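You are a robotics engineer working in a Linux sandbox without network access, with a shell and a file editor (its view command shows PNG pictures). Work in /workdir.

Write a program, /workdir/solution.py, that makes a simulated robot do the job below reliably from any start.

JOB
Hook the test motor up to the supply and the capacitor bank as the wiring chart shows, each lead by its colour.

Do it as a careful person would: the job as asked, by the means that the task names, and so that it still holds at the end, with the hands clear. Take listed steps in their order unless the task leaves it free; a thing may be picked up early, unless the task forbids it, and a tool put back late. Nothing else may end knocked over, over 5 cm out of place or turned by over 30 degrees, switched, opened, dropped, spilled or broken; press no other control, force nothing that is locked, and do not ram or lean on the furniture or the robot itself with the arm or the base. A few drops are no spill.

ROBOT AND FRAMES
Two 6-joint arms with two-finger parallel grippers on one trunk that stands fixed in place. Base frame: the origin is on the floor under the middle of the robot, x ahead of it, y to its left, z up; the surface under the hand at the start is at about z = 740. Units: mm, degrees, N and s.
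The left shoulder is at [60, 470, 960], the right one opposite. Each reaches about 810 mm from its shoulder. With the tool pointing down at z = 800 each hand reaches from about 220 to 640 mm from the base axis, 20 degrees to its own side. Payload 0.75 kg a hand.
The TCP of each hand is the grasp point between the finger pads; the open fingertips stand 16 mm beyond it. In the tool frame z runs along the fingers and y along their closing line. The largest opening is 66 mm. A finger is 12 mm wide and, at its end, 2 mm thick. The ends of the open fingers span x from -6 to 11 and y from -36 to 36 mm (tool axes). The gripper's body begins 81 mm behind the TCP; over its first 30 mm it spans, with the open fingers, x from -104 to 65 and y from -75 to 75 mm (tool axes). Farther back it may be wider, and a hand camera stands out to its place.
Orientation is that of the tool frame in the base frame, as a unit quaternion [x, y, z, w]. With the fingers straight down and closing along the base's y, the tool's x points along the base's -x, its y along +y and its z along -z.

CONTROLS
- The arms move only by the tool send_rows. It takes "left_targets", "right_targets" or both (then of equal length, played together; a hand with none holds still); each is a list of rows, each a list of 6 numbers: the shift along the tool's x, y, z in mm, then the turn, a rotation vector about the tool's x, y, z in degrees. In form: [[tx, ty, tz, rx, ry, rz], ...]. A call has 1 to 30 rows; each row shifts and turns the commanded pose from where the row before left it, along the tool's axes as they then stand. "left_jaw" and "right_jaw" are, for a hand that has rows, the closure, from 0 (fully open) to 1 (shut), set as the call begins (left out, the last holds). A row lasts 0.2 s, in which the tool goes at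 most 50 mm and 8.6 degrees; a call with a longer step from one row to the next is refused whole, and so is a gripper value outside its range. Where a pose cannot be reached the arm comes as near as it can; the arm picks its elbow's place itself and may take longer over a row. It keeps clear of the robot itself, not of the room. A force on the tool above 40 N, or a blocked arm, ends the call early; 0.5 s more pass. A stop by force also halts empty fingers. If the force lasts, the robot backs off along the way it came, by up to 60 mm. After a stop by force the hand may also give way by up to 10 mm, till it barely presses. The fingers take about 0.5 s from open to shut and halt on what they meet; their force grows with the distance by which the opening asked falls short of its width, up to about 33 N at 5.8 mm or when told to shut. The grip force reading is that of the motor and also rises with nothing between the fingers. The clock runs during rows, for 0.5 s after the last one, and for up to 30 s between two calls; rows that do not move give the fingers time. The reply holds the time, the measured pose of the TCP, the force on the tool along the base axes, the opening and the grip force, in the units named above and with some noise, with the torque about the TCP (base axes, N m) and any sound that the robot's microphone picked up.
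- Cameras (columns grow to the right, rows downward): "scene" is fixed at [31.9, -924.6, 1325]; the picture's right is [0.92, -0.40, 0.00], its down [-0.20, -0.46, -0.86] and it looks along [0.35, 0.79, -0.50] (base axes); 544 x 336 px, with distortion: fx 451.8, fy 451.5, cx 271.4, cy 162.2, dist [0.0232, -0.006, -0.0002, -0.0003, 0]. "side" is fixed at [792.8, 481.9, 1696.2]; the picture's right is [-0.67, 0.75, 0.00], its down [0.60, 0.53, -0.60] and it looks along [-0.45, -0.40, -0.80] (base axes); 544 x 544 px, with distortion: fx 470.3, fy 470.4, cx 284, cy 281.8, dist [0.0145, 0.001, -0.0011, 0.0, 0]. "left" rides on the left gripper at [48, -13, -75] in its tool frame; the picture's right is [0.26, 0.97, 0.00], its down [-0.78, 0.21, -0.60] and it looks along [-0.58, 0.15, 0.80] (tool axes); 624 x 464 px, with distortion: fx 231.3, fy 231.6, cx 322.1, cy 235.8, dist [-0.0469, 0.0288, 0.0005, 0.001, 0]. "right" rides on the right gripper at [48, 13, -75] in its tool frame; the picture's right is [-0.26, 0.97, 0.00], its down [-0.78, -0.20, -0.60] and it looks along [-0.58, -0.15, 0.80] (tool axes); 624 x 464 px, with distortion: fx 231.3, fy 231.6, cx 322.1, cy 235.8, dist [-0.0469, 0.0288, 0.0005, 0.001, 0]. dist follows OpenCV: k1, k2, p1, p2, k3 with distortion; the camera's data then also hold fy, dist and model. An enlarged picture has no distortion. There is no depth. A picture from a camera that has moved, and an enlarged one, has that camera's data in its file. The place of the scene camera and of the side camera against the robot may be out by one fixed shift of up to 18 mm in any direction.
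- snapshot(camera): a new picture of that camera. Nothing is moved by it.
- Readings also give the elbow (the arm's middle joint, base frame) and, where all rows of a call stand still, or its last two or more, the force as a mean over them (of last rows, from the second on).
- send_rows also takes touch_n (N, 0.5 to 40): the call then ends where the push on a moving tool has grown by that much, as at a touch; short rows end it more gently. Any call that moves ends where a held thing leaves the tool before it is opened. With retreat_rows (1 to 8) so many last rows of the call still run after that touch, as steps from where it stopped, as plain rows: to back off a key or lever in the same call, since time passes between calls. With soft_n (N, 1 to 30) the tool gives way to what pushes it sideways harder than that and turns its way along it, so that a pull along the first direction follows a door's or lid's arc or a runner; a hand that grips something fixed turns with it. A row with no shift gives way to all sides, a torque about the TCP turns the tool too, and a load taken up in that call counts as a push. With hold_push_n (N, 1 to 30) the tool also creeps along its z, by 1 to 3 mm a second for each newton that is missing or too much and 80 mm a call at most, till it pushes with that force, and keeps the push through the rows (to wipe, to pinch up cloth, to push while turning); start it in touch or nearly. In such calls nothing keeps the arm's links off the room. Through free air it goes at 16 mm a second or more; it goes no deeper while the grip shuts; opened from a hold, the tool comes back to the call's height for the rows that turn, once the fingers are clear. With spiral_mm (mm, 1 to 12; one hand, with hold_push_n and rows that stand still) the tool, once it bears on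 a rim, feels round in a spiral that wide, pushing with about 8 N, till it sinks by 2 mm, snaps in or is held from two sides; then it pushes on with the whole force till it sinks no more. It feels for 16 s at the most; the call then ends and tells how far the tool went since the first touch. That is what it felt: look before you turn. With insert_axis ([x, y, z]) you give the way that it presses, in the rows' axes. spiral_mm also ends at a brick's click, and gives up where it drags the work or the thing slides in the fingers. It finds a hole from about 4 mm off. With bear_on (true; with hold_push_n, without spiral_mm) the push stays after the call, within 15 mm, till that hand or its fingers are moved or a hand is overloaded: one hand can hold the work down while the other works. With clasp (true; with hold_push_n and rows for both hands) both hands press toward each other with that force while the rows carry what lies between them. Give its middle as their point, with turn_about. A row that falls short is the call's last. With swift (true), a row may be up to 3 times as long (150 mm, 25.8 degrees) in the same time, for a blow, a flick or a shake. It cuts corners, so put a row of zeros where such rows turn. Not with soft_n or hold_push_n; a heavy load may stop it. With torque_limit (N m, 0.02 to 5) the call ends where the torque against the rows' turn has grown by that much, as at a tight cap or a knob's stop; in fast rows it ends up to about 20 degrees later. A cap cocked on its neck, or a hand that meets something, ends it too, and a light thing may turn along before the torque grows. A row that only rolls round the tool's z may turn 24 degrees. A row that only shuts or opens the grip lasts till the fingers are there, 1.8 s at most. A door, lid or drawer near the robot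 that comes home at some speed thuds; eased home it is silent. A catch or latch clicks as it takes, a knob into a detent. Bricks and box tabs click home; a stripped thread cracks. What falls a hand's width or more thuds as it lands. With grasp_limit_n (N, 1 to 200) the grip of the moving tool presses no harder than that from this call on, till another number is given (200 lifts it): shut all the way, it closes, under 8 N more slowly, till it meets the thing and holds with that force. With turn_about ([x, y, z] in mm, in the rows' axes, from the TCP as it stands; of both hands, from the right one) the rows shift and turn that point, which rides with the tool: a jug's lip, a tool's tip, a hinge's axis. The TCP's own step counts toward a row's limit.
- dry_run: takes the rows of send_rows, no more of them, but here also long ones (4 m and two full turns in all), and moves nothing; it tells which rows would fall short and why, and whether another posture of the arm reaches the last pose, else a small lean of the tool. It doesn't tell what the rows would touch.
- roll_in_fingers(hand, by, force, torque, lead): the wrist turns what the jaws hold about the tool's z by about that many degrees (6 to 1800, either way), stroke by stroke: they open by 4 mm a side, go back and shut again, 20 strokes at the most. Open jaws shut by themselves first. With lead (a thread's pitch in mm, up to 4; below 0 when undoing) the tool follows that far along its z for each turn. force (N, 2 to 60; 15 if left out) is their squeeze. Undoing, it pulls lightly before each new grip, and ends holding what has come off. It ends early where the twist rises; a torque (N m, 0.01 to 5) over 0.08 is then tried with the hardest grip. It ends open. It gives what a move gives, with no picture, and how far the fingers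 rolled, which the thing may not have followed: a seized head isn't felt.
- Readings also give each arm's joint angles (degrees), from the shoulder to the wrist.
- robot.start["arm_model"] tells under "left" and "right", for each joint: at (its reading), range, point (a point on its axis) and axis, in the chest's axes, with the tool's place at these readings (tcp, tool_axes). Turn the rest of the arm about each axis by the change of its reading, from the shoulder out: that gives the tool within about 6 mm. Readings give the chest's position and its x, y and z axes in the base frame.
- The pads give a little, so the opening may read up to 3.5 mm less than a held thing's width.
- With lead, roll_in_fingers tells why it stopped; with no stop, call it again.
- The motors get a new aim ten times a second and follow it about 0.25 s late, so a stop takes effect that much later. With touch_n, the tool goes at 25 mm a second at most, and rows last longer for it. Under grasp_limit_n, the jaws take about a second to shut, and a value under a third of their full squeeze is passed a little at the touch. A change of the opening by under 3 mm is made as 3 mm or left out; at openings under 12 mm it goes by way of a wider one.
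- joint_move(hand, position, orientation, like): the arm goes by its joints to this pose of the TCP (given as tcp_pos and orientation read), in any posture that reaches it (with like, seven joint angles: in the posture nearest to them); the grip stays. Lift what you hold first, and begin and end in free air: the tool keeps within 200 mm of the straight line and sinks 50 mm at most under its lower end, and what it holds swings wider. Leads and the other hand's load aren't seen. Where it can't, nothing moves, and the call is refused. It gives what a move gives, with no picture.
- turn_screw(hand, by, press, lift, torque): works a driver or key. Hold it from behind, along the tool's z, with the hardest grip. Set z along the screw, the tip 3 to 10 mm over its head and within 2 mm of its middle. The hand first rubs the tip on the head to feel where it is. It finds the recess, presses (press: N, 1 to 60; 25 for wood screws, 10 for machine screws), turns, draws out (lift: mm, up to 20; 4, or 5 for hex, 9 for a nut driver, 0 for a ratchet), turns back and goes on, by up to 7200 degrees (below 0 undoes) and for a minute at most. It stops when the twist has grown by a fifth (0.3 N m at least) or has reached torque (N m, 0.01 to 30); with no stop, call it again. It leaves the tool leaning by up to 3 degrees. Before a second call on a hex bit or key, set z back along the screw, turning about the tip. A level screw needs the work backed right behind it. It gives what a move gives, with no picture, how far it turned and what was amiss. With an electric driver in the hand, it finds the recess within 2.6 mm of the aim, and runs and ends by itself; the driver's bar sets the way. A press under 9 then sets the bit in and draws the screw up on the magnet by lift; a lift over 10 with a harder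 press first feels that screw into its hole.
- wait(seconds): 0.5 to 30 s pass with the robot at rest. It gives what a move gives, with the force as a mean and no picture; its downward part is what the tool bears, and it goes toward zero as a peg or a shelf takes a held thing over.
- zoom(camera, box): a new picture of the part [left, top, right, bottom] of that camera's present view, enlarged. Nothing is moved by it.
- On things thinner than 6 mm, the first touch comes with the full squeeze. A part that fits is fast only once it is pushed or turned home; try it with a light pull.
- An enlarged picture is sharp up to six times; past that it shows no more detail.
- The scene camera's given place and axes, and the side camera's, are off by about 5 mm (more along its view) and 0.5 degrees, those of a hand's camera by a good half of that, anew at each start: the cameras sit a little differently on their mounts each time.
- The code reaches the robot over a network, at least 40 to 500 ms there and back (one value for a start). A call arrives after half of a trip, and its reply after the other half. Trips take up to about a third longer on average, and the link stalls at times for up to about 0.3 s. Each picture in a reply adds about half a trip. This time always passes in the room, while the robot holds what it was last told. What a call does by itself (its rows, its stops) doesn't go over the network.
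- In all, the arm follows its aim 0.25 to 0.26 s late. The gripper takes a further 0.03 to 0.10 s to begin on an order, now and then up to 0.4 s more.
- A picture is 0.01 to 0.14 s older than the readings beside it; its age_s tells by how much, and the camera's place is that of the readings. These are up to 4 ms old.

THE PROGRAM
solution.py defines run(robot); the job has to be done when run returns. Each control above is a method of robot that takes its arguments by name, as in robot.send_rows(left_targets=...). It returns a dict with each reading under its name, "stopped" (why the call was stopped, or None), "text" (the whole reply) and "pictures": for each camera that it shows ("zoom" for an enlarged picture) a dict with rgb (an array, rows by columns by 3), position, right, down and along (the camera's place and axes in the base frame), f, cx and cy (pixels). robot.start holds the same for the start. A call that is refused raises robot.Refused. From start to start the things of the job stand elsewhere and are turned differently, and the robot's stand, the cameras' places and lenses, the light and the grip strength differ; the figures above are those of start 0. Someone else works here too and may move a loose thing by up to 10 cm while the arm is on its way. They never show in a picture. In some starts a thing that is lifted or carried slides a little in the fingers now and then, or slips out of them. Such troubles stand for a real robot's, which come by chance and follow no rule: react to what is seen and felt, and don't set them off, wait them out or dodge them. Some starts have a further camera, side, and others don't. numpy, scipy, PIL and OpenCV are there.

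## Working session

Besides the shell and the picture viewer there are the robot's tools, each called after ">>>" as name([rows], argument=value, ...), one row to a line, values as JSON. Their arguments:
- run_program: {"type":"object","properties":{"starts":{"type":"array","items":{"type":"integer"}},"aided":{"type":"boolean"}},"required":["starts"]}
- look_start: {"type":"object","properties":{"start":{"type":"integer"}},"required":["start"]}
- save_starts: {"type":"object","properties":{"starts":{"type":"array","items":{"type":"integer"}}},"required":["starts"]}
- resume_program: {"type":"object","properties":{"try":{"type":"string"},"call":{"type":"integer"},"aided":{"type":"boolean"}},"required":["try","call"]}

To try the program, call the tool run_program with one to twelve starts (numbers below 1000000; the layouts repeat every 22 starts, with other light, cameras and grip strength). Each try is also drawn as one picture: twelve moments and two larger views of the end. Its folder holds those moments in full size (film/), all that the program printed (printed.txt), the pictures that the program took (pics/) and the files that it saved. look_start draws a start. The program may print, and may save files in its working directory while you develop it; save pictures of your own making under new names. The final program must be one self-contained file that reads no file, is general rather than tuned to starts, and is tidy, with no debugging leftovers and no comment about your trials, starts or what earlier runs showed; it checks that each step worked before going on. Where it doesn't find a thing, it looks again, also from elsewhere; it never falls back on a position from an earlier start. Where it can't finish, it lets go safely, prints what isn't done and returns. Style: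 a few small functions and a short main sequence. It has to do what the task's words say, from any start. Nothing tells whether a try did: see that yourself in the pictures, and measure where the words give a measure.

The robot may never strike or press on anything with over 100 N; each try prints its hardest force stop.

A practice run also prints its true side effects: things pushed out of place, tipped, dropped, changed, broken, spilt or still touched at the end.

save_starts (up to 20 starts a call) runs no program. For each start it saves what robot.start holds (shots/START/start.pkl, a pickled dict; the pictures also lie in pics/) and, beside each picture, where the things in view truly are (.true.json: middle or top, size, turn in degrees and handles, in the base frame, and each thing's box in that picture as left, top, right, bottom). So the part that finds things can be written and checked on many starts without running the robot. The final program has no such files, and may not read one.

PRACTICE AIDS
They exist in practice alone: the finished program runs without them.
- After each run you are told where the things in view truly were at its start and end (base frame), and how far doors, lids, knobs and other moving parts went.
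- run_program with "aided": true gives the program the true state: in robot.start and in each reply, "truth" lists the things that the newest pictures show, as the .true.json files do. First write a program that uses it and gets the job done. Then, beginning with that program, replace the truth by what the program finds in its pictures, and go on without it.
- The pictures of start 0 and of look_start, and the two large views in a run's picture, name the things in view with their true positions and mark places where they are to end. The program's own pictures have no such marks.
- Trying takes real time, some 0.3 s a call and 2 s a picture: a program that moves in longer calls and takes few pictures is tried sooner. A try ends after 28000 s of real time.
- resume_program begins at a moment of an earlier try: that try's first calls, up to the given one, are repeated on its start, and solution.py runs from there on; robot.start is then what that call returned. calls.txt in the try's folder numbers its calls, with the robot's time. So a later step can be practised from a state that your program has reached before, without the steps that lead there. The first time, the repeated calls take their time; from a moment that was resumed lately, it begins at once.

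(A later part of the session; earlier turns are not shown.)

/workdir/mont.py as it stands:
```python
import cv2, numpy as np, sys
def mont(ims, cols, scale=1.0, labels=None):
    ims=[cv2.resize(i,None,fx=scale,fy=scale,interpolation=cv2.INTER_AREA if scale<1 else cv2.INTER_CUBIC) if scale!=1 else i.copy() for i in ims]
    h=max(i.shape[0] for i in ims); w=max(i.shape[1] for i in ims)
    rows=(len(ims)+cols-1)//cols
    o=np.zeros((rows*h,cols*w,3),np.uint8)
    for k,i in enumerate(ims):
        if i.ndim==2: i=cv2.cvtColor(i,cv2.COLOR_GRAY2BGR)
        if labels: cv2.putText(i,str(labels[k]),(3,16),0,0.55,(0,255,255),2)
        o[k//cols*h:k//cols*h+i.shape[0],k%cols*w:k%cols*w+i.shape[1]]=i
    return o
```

View /workdir/v/a.png

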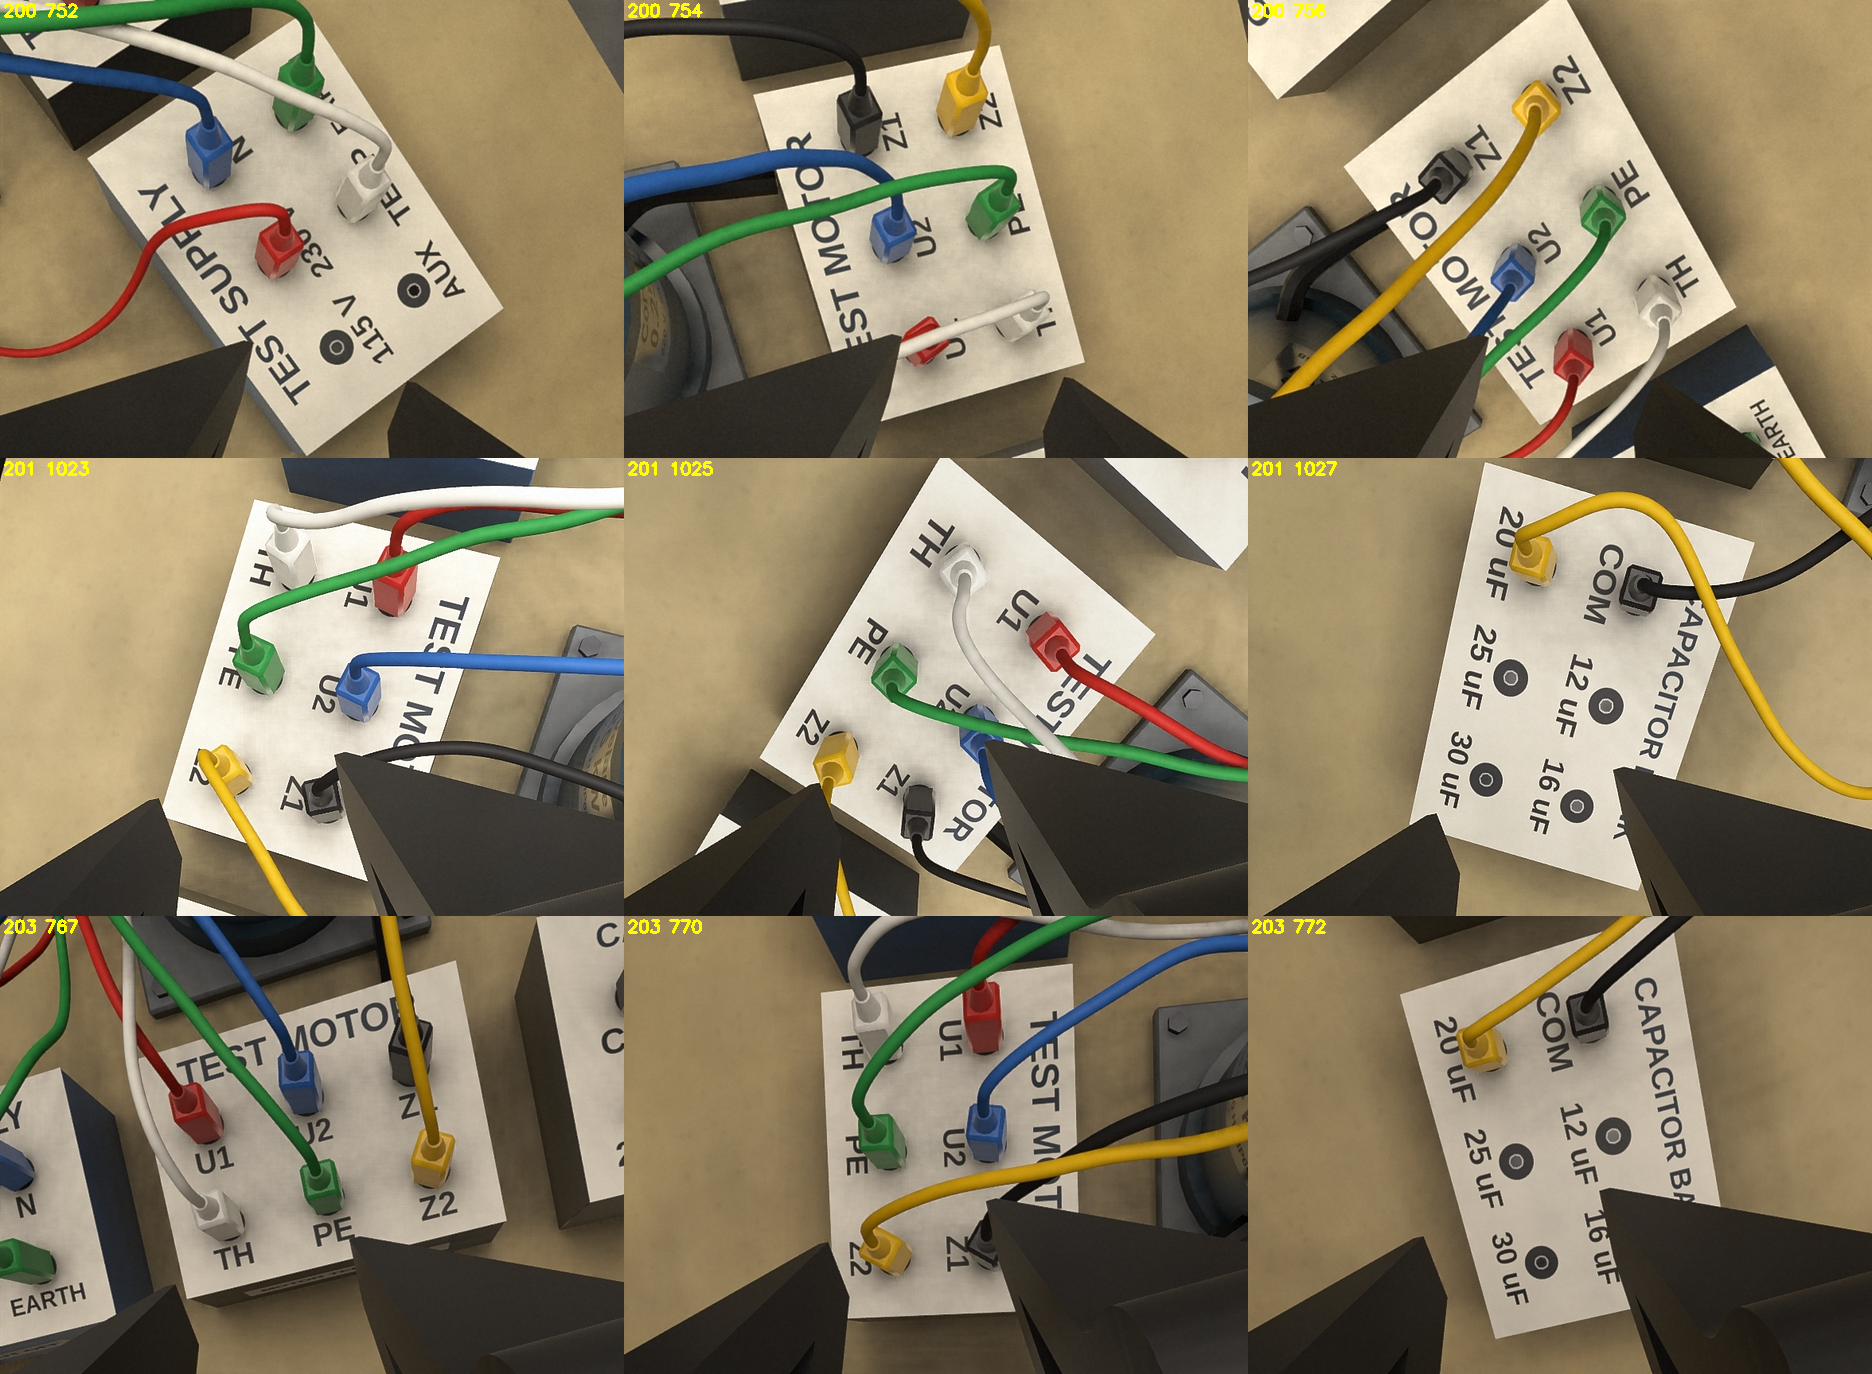

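View /workdir/v/b.png

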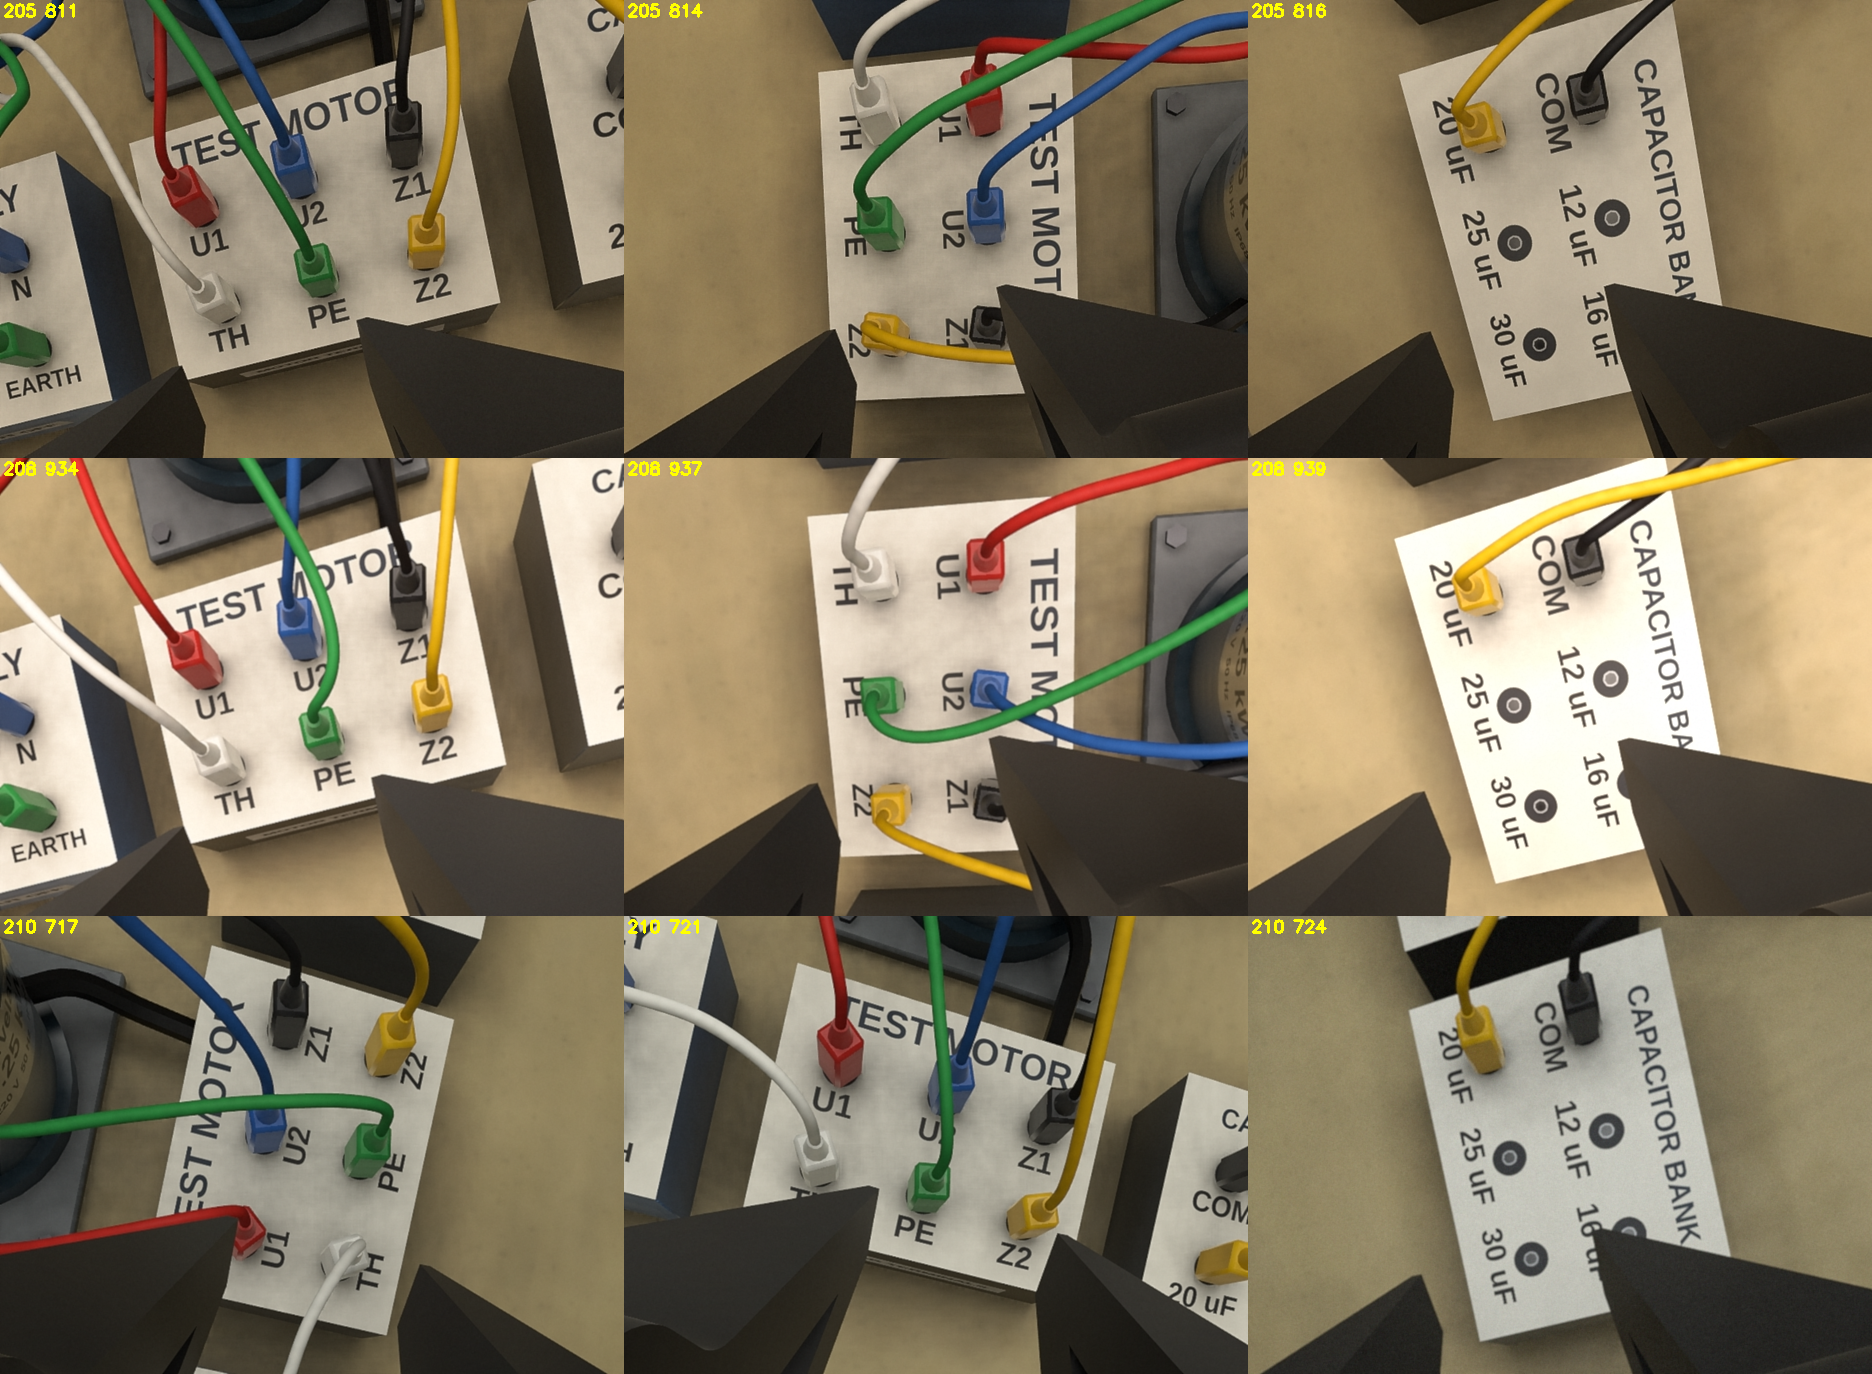

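View /workdir/v/c.png

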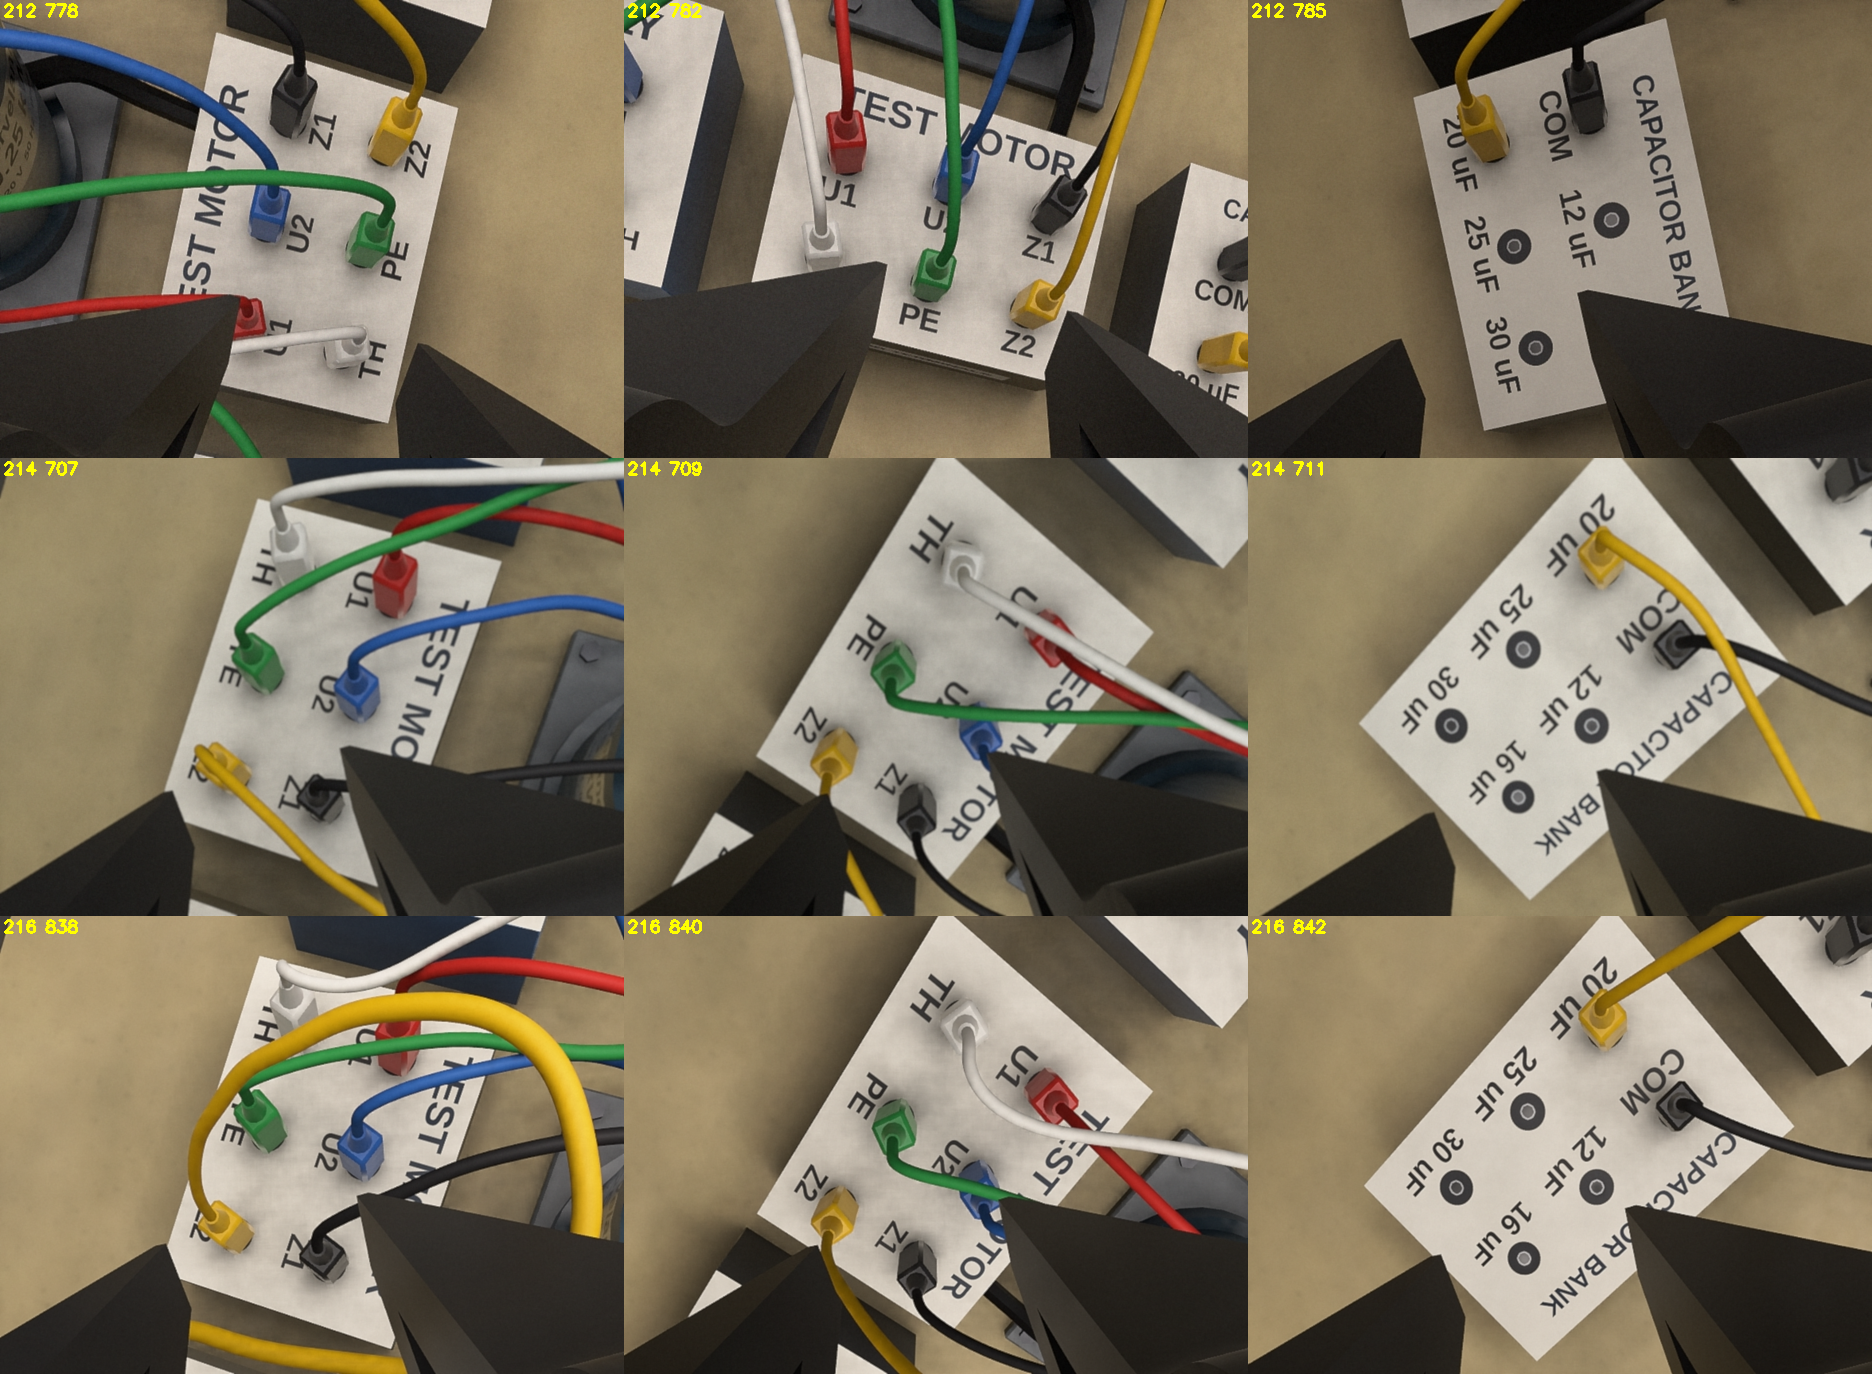

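View /workdir/v/d.png

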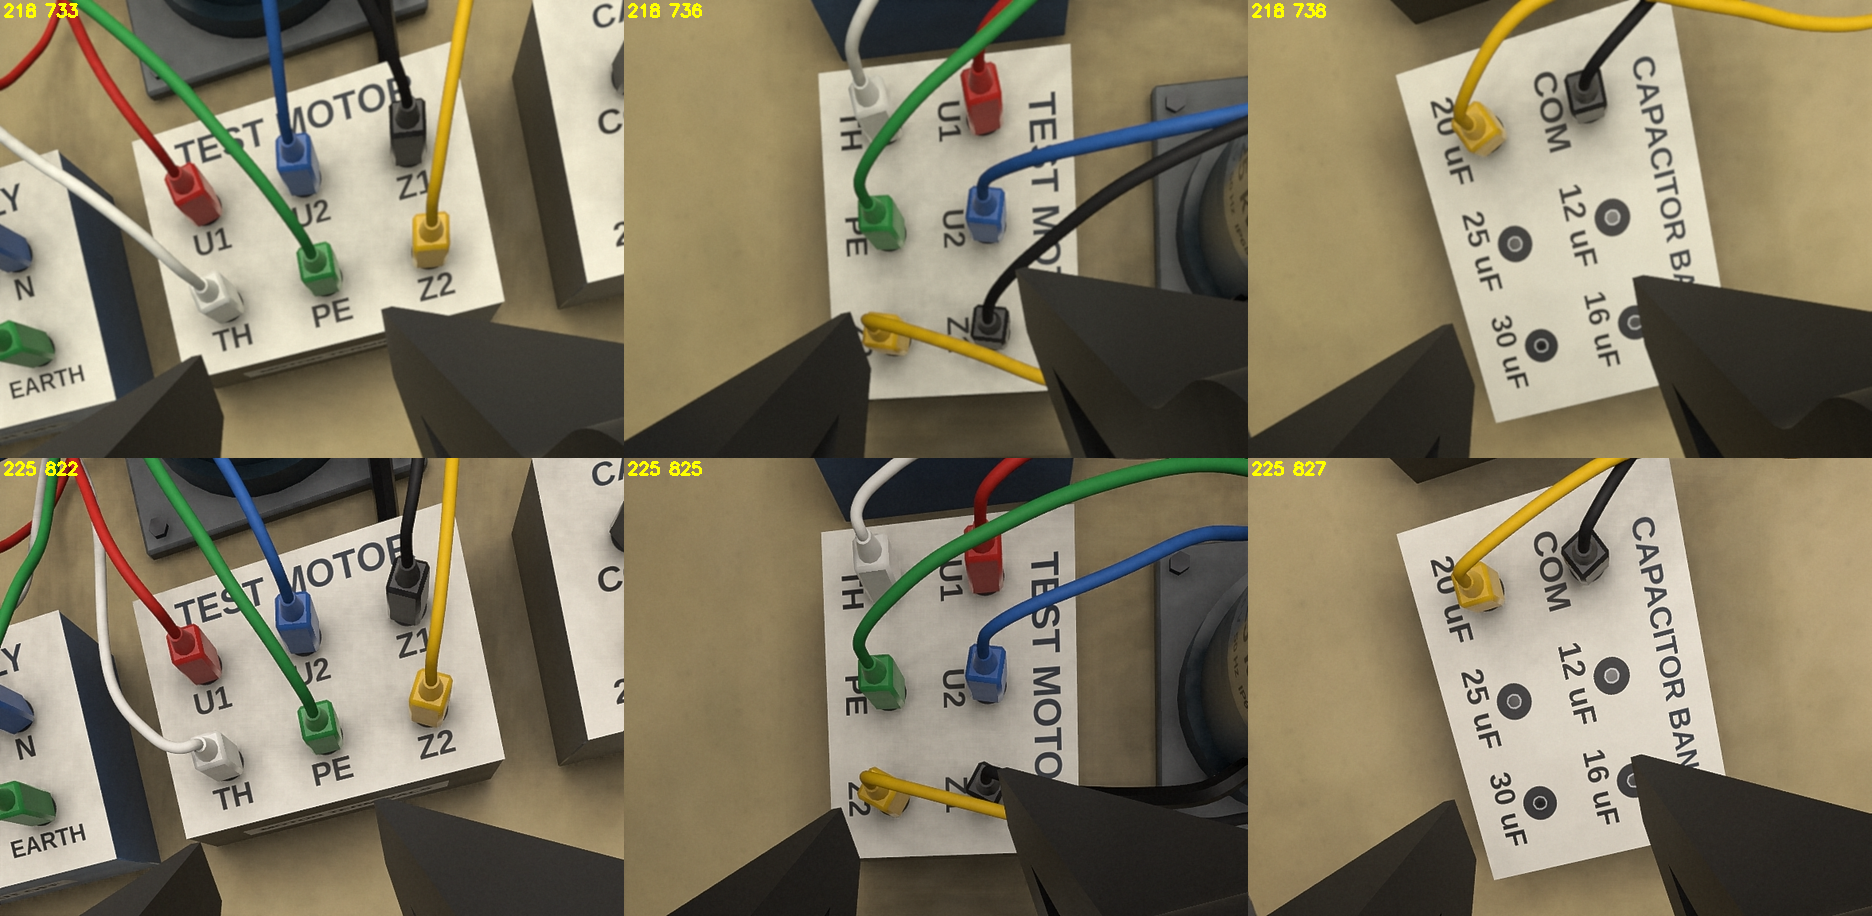

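```bash
cd /workdir && ls runs/032_start200/pics | grep png | sort -n | tail -8; ls runs/032_start215/pics | grep png | sort -n | awk -F_ '$1>=625 && $1<=700' | tr '\n' ' '; sed -n 636,690p runs/032_start215/calls.txt | tr '\n' ';'; echo; tail -22 runs/032_start200/calls.txt | tr '\n' ';'
```

```text
730_right.png
732_zoom.png
733_right.png
749_zoom.png
752_zoom.png
754_zoom.png
756_zoom.png
759_zoom.png
634_zoom.png 635_left.png 637_zoom.png 638_left.png 655_left.png 656_zoom.png 658_zoom.png 662_zoom.png 664_zoom.png 671_zoom.png 685_zoom.png 687_zoom.png 689_zoom.png 691_zoom.png 698_zoom.png 699_zoom.png 636 1446.9 s send_rows;637 1450.4 s send_rows;638 1450.6 s zoom;639 1451.3 s zoom;640 1456.7 s send_rows;641 1458.6 s send_rows;642 1458.8 s zoom;643 1459.5 s snapshot;644 1461.1 s send_rows;645 1462.4 s send_rows;646 1463.7 s send_rows;647 1463.9 s zoom;648 1464.6 s snapshot;649 1466.8 s send_rows;650 1468.1 s send_rows;651 1473.3 s send_rows;652 1475.4 s send_rows;653 1477.5 s send_rows;654 1479.3 s send_rows;655 1480.8 s send_rows;656 1483.7 s send_rows;657 1485.6 s send_rows;658 1487.0 s send_rows;659 1488.6 s send_rows;660 1490.0 s send_rows;661 1491.5 s send_rows;662 1492.9 s send_rows;663 1494.4 s send_rows;664 1496.4 s send_rows;665 1498.3 s send_rows;666 1500.0 s send_rows;667 1502.7 s send_rows;668 1504.4 s send_rows;669 1505.9 s send_rows;670 1507.5 s send_rows;671 1510.2 s send_rows;672 1516.1 s send_rows;673 1519.7 s send_rows;674 1522.0 s send_rows;675 1525.7 s wait;676 1529.2 s send_rows;677 1530.8 s send_rows;678 1531.0 s zoom;679 1531.7 s snapshot;680 1533.3 s send_rows;681 1533.5 s zoom;682 1534.3 s snapshot;683 1535.9 s send_rows;684 1553.8 s send_rows;685 1555.4 s send_rows;686 1557.1 s send_rows;687 1558.6 s send_rows;688 1560.7 s send_rows;689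 1562.2 s send_rows;690 1563.7 s send_rows;
678 1479.3 s send_rows;679 1495.5 s send_rows;680 1497.1 s send_rows;681 1499.0 s send_rows;682 1500.8 s send_rows;683 1502.5 s send_rows;684 1504.1 s send_rows;685 1505.6 s send_rows;686 1508.4 s send_rows;687 1513.8 s send_rows;688 1517.6 s send_rows;689 1517.9 s zoom;690 1522.3 s send_rows;691 1522.5 s zoom;692 1525.1 s send_rows;693 1525.3 s zoom;694 1528.1 s send_rows;695 1528.3 s zoom;696 1533.2 s send_rows;697 1538.6 s send_rows;698 1538.8 s zoom;699 1544.4 s send_rows;
```

View /workdir/runs/032_start200/film.png

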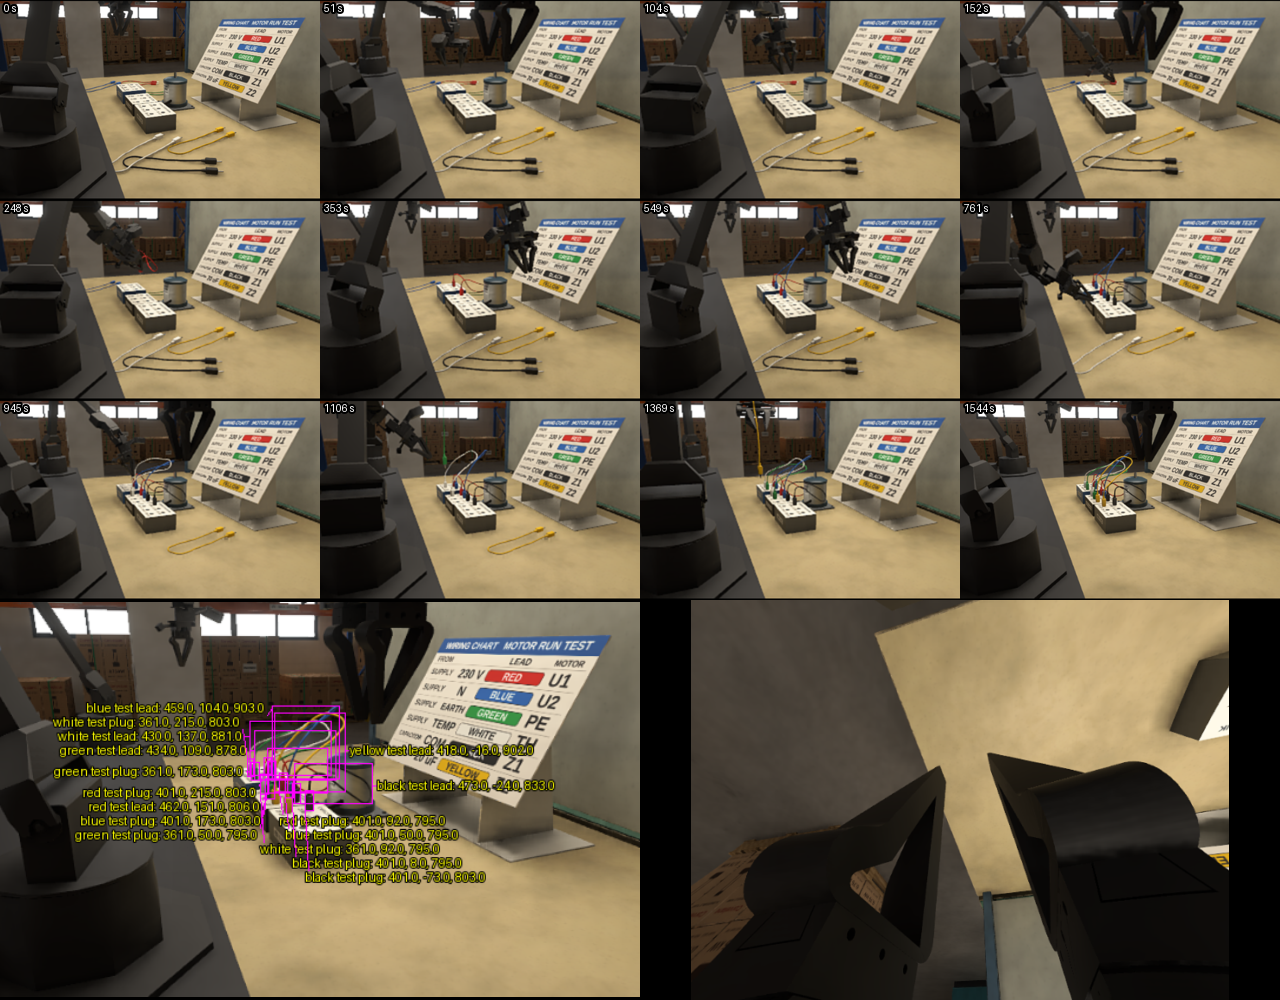

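```bash
cd /workdir && python3 - <<'E'
import glob,cv2,re
from mont import mont
fs=sorted(glob.glob('runs/032_start215/pics/*.png'),key=lambda f:int(f.split('/')[-1].split('_')[0]))
fs=[f for f in fs if 698<=int(f.split('/')[-1].split('_')[0])<=730]
print(fs)
fs=['runs/032_start200/pics/759_zoom.png']+fs[-8:]
cv2.imwrite('v/a.png',mont([cv2.imread(f) for f in fs],3,labels=[f[14:17]+' '+f.split('/')[-1] for f in fs]))
E
```

```text
['runs/032_start215/pics/698_zoom.png', 'runs/032_start215/pics/699_zoom.png', 'runs/032_start215/pics/702_zoom.png', 'runs/032_start215/pics/703_right.png', 'runs/032_start215/pics/707_zoom.png', 'runs/032_start215/pics/708_right.png']
```

View /workdir/v/a.png

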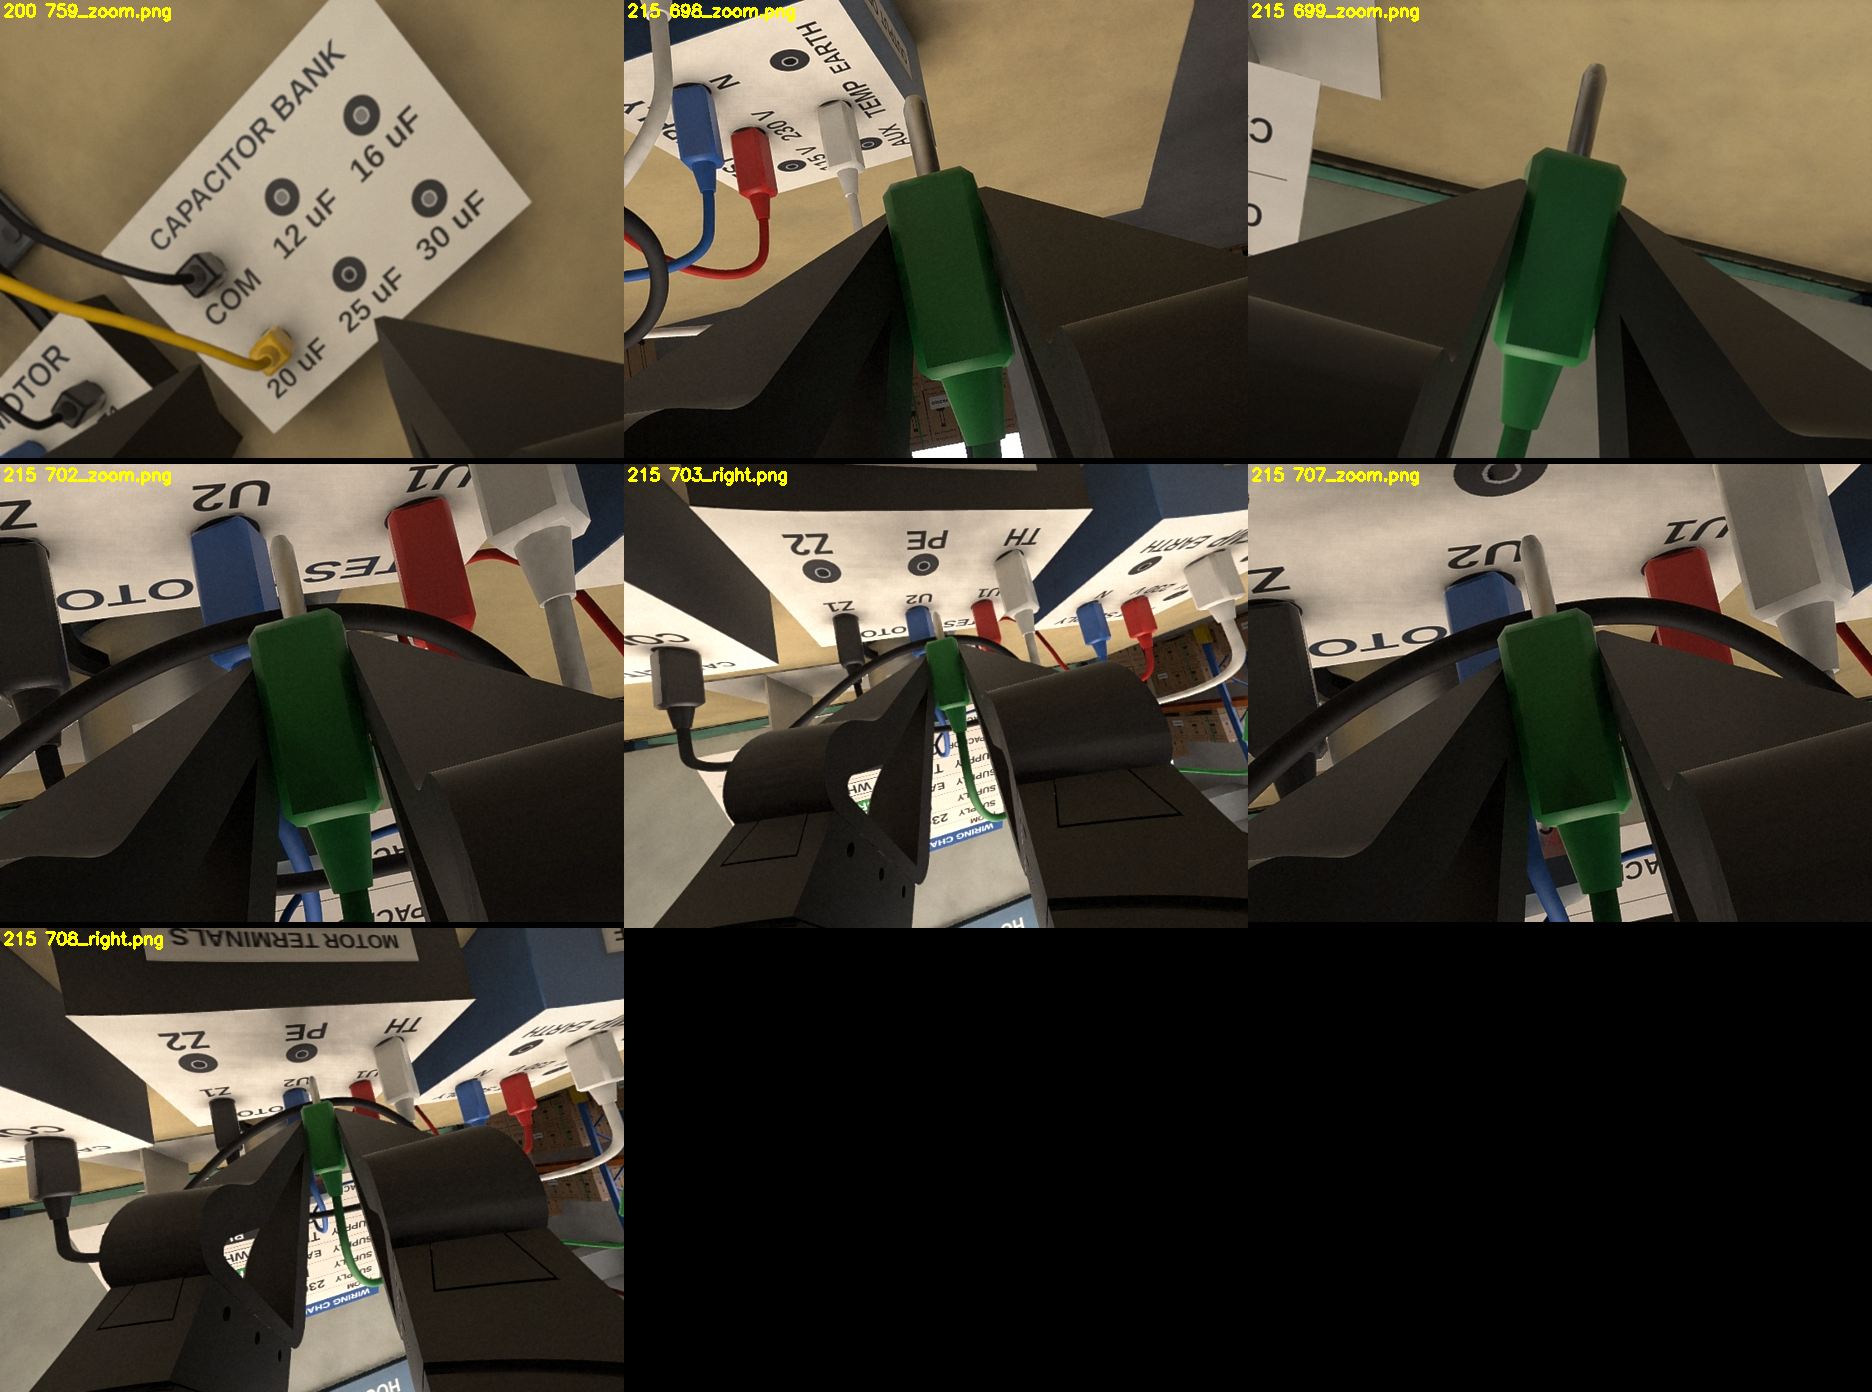

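```bash
cd /workdir && cat mk.sh && ls src && cat build.py | head -40 && ls runs/031_start176 && grep -n -i "afresh\|press_home" runs/031_start176/log.txt | head -30
```

```text
#!/bin/bash
cd /workdir; cat src/[a-y]_*.py exp/hook.py "$@" > solution.py; python3 -m py_compile solution.py
a_geom.py
b_view.py
c_find.py
d_panel.py
e_arm.py
f_bench.py
g_plan.py
h_search.py
i_act.py
j_main.py
"""builds the tidy final file: python3 build.py [out]"""
import glob,re,sys
HEAD='''"""Hooks the test motor up to the supply and the capacitor bank, lead by lead, as the wiring chart shows.

Both arms are first calibrated on the sockets. One hand then lifts a lead by a plug, the other takes the plug that
hangs under it, and each feels its pin into its socket and pushes till it snaps in. Lengths are in mm, angles in degrees.
"""
'''
TITLES=dict(a='Poses and shapes',b='Pictures',c='Finding plugs',d='Finding the sockets',e='Arms',f='The bench',g='Grips and postures',h='Looking for a lead',i='Handling a lead',j='The job')
parts=[]
for f in sorted(glob.glob('/workdir/src/[a-y]_*.py')):
    L=[l for l in open(f).read().split('\n') if not re.match(r'\s*(log|side_view|overview|checkpoint)\(|\s*bench\.leads =',l)]
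    s='\n'.join(L).strip('\n'); k=f.split('/')[-1][0]; title='# '+('-'*8+' '+TITLES[k]+' ').ljust(118,'-')
    if k=='a':
        i=s.index('\n\nclass Setback'); j=s.index('\n\ndef frame'); s=s[:j]+'\n\n'+title+s[j:]
    else: s=title+'\n\n'+s
    parts.append(s)
open(sys.argv[1] if len(sys.argv)>1 else '/workdir/solution.py','w').write(HEAD+'\n\n\n'.join(parts)+'\n')
calls.txt
cp_103.pkl
cp_211.pkl
cp_249.pkl
cp_268.pkl
cp_299.pkl
cp_320.pkl
cp_346.pkl
cp_373.pkl
cp_407.pkl
cp_43.pkl
cp_450.pkl
cp_471.pkl
cp_496.pkl
cp_529.pkl
cp_549.pkl
cp_571.pkl
cp_594.pkl
cp_624.pkl
cp_664.pkl
cp_691.pkl
cp_73.pkl
cp_733.pkl
cp_767.pkl
cp_786.pkl
cp_811.pkl
cp_846.pkl
cp_875.pkl
cp_899.pkl
film
film.png
log.txt
over
pics
printed.txt
solution.py
views
75:  afresh 8.97
119:  afresh 3.58
140:  afresh 8.81
353:  afresh 0.6
487:  afresh 16.58
```

```bash
cd /workdir && ls; cat hook.py 2>/dev/null | head -120
```

```text
R.pkl
U2.pkl
__pycache__
brief.py
brief.sh
build.py
cal.pkl
col.py
crp.py
dev.py
edit.py
exp
final_032.py
fing.py
geo.py
held.pkl
ins.sh
last4.py
last6.py
lay.py
mk.sh
mkheld.py
mock.py
mock2.py
mont.py
obs.pkl
ortho.py
ov.py
p31.py
p31b.py
p32.py
pics
pix.py
plugs.pkl
runs
shots
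show.py
solution.py
src
src_015
src_016
src_020
src_021
src_022
src_024
src_028
src_029
src_030
src_031
src_032
src_old
start0
t1.py
t10.py
t11.py
t12.py
t13.py
t14.py
t15.py
t16.py
t17.py
t18.py
t19.py
t2.py
t20.py
t21.py
t22.py
t23.py
t24.py
t25.py
t26.py
t27.py
t28.py
t29.py
t3.py
t30.py
t31.py
t32.py
t33.py
t34.py
t35.py
t36.py
t37.py
t38.py
t39.py
t4.py
t40.py
t41.py
t42.py
t43.py
t44.py
t45.py
t46.py
t47.py
t48.py
t49.py
t5.py
t50.py
t51.py
t52.py
t53.py
t54.py
t55.py
t56.py
t57.py
t58.py
t6.py
t60.py
t61.py
t62.py
t63.py
t64.py
t65.py
t66.py
t67.py
t68.py
t69.py
t7.py
t70.py
t71.py
t72.py
t73.py
t74.py
t75.py
t76.py
t8.py
t80.py
t81.py
t82.py
t83.py
t84.py
t85.py
t86.py
t87.py
t9.py
t90.py
t91.py
t92.py
t93.py
tips.pkl
v
```

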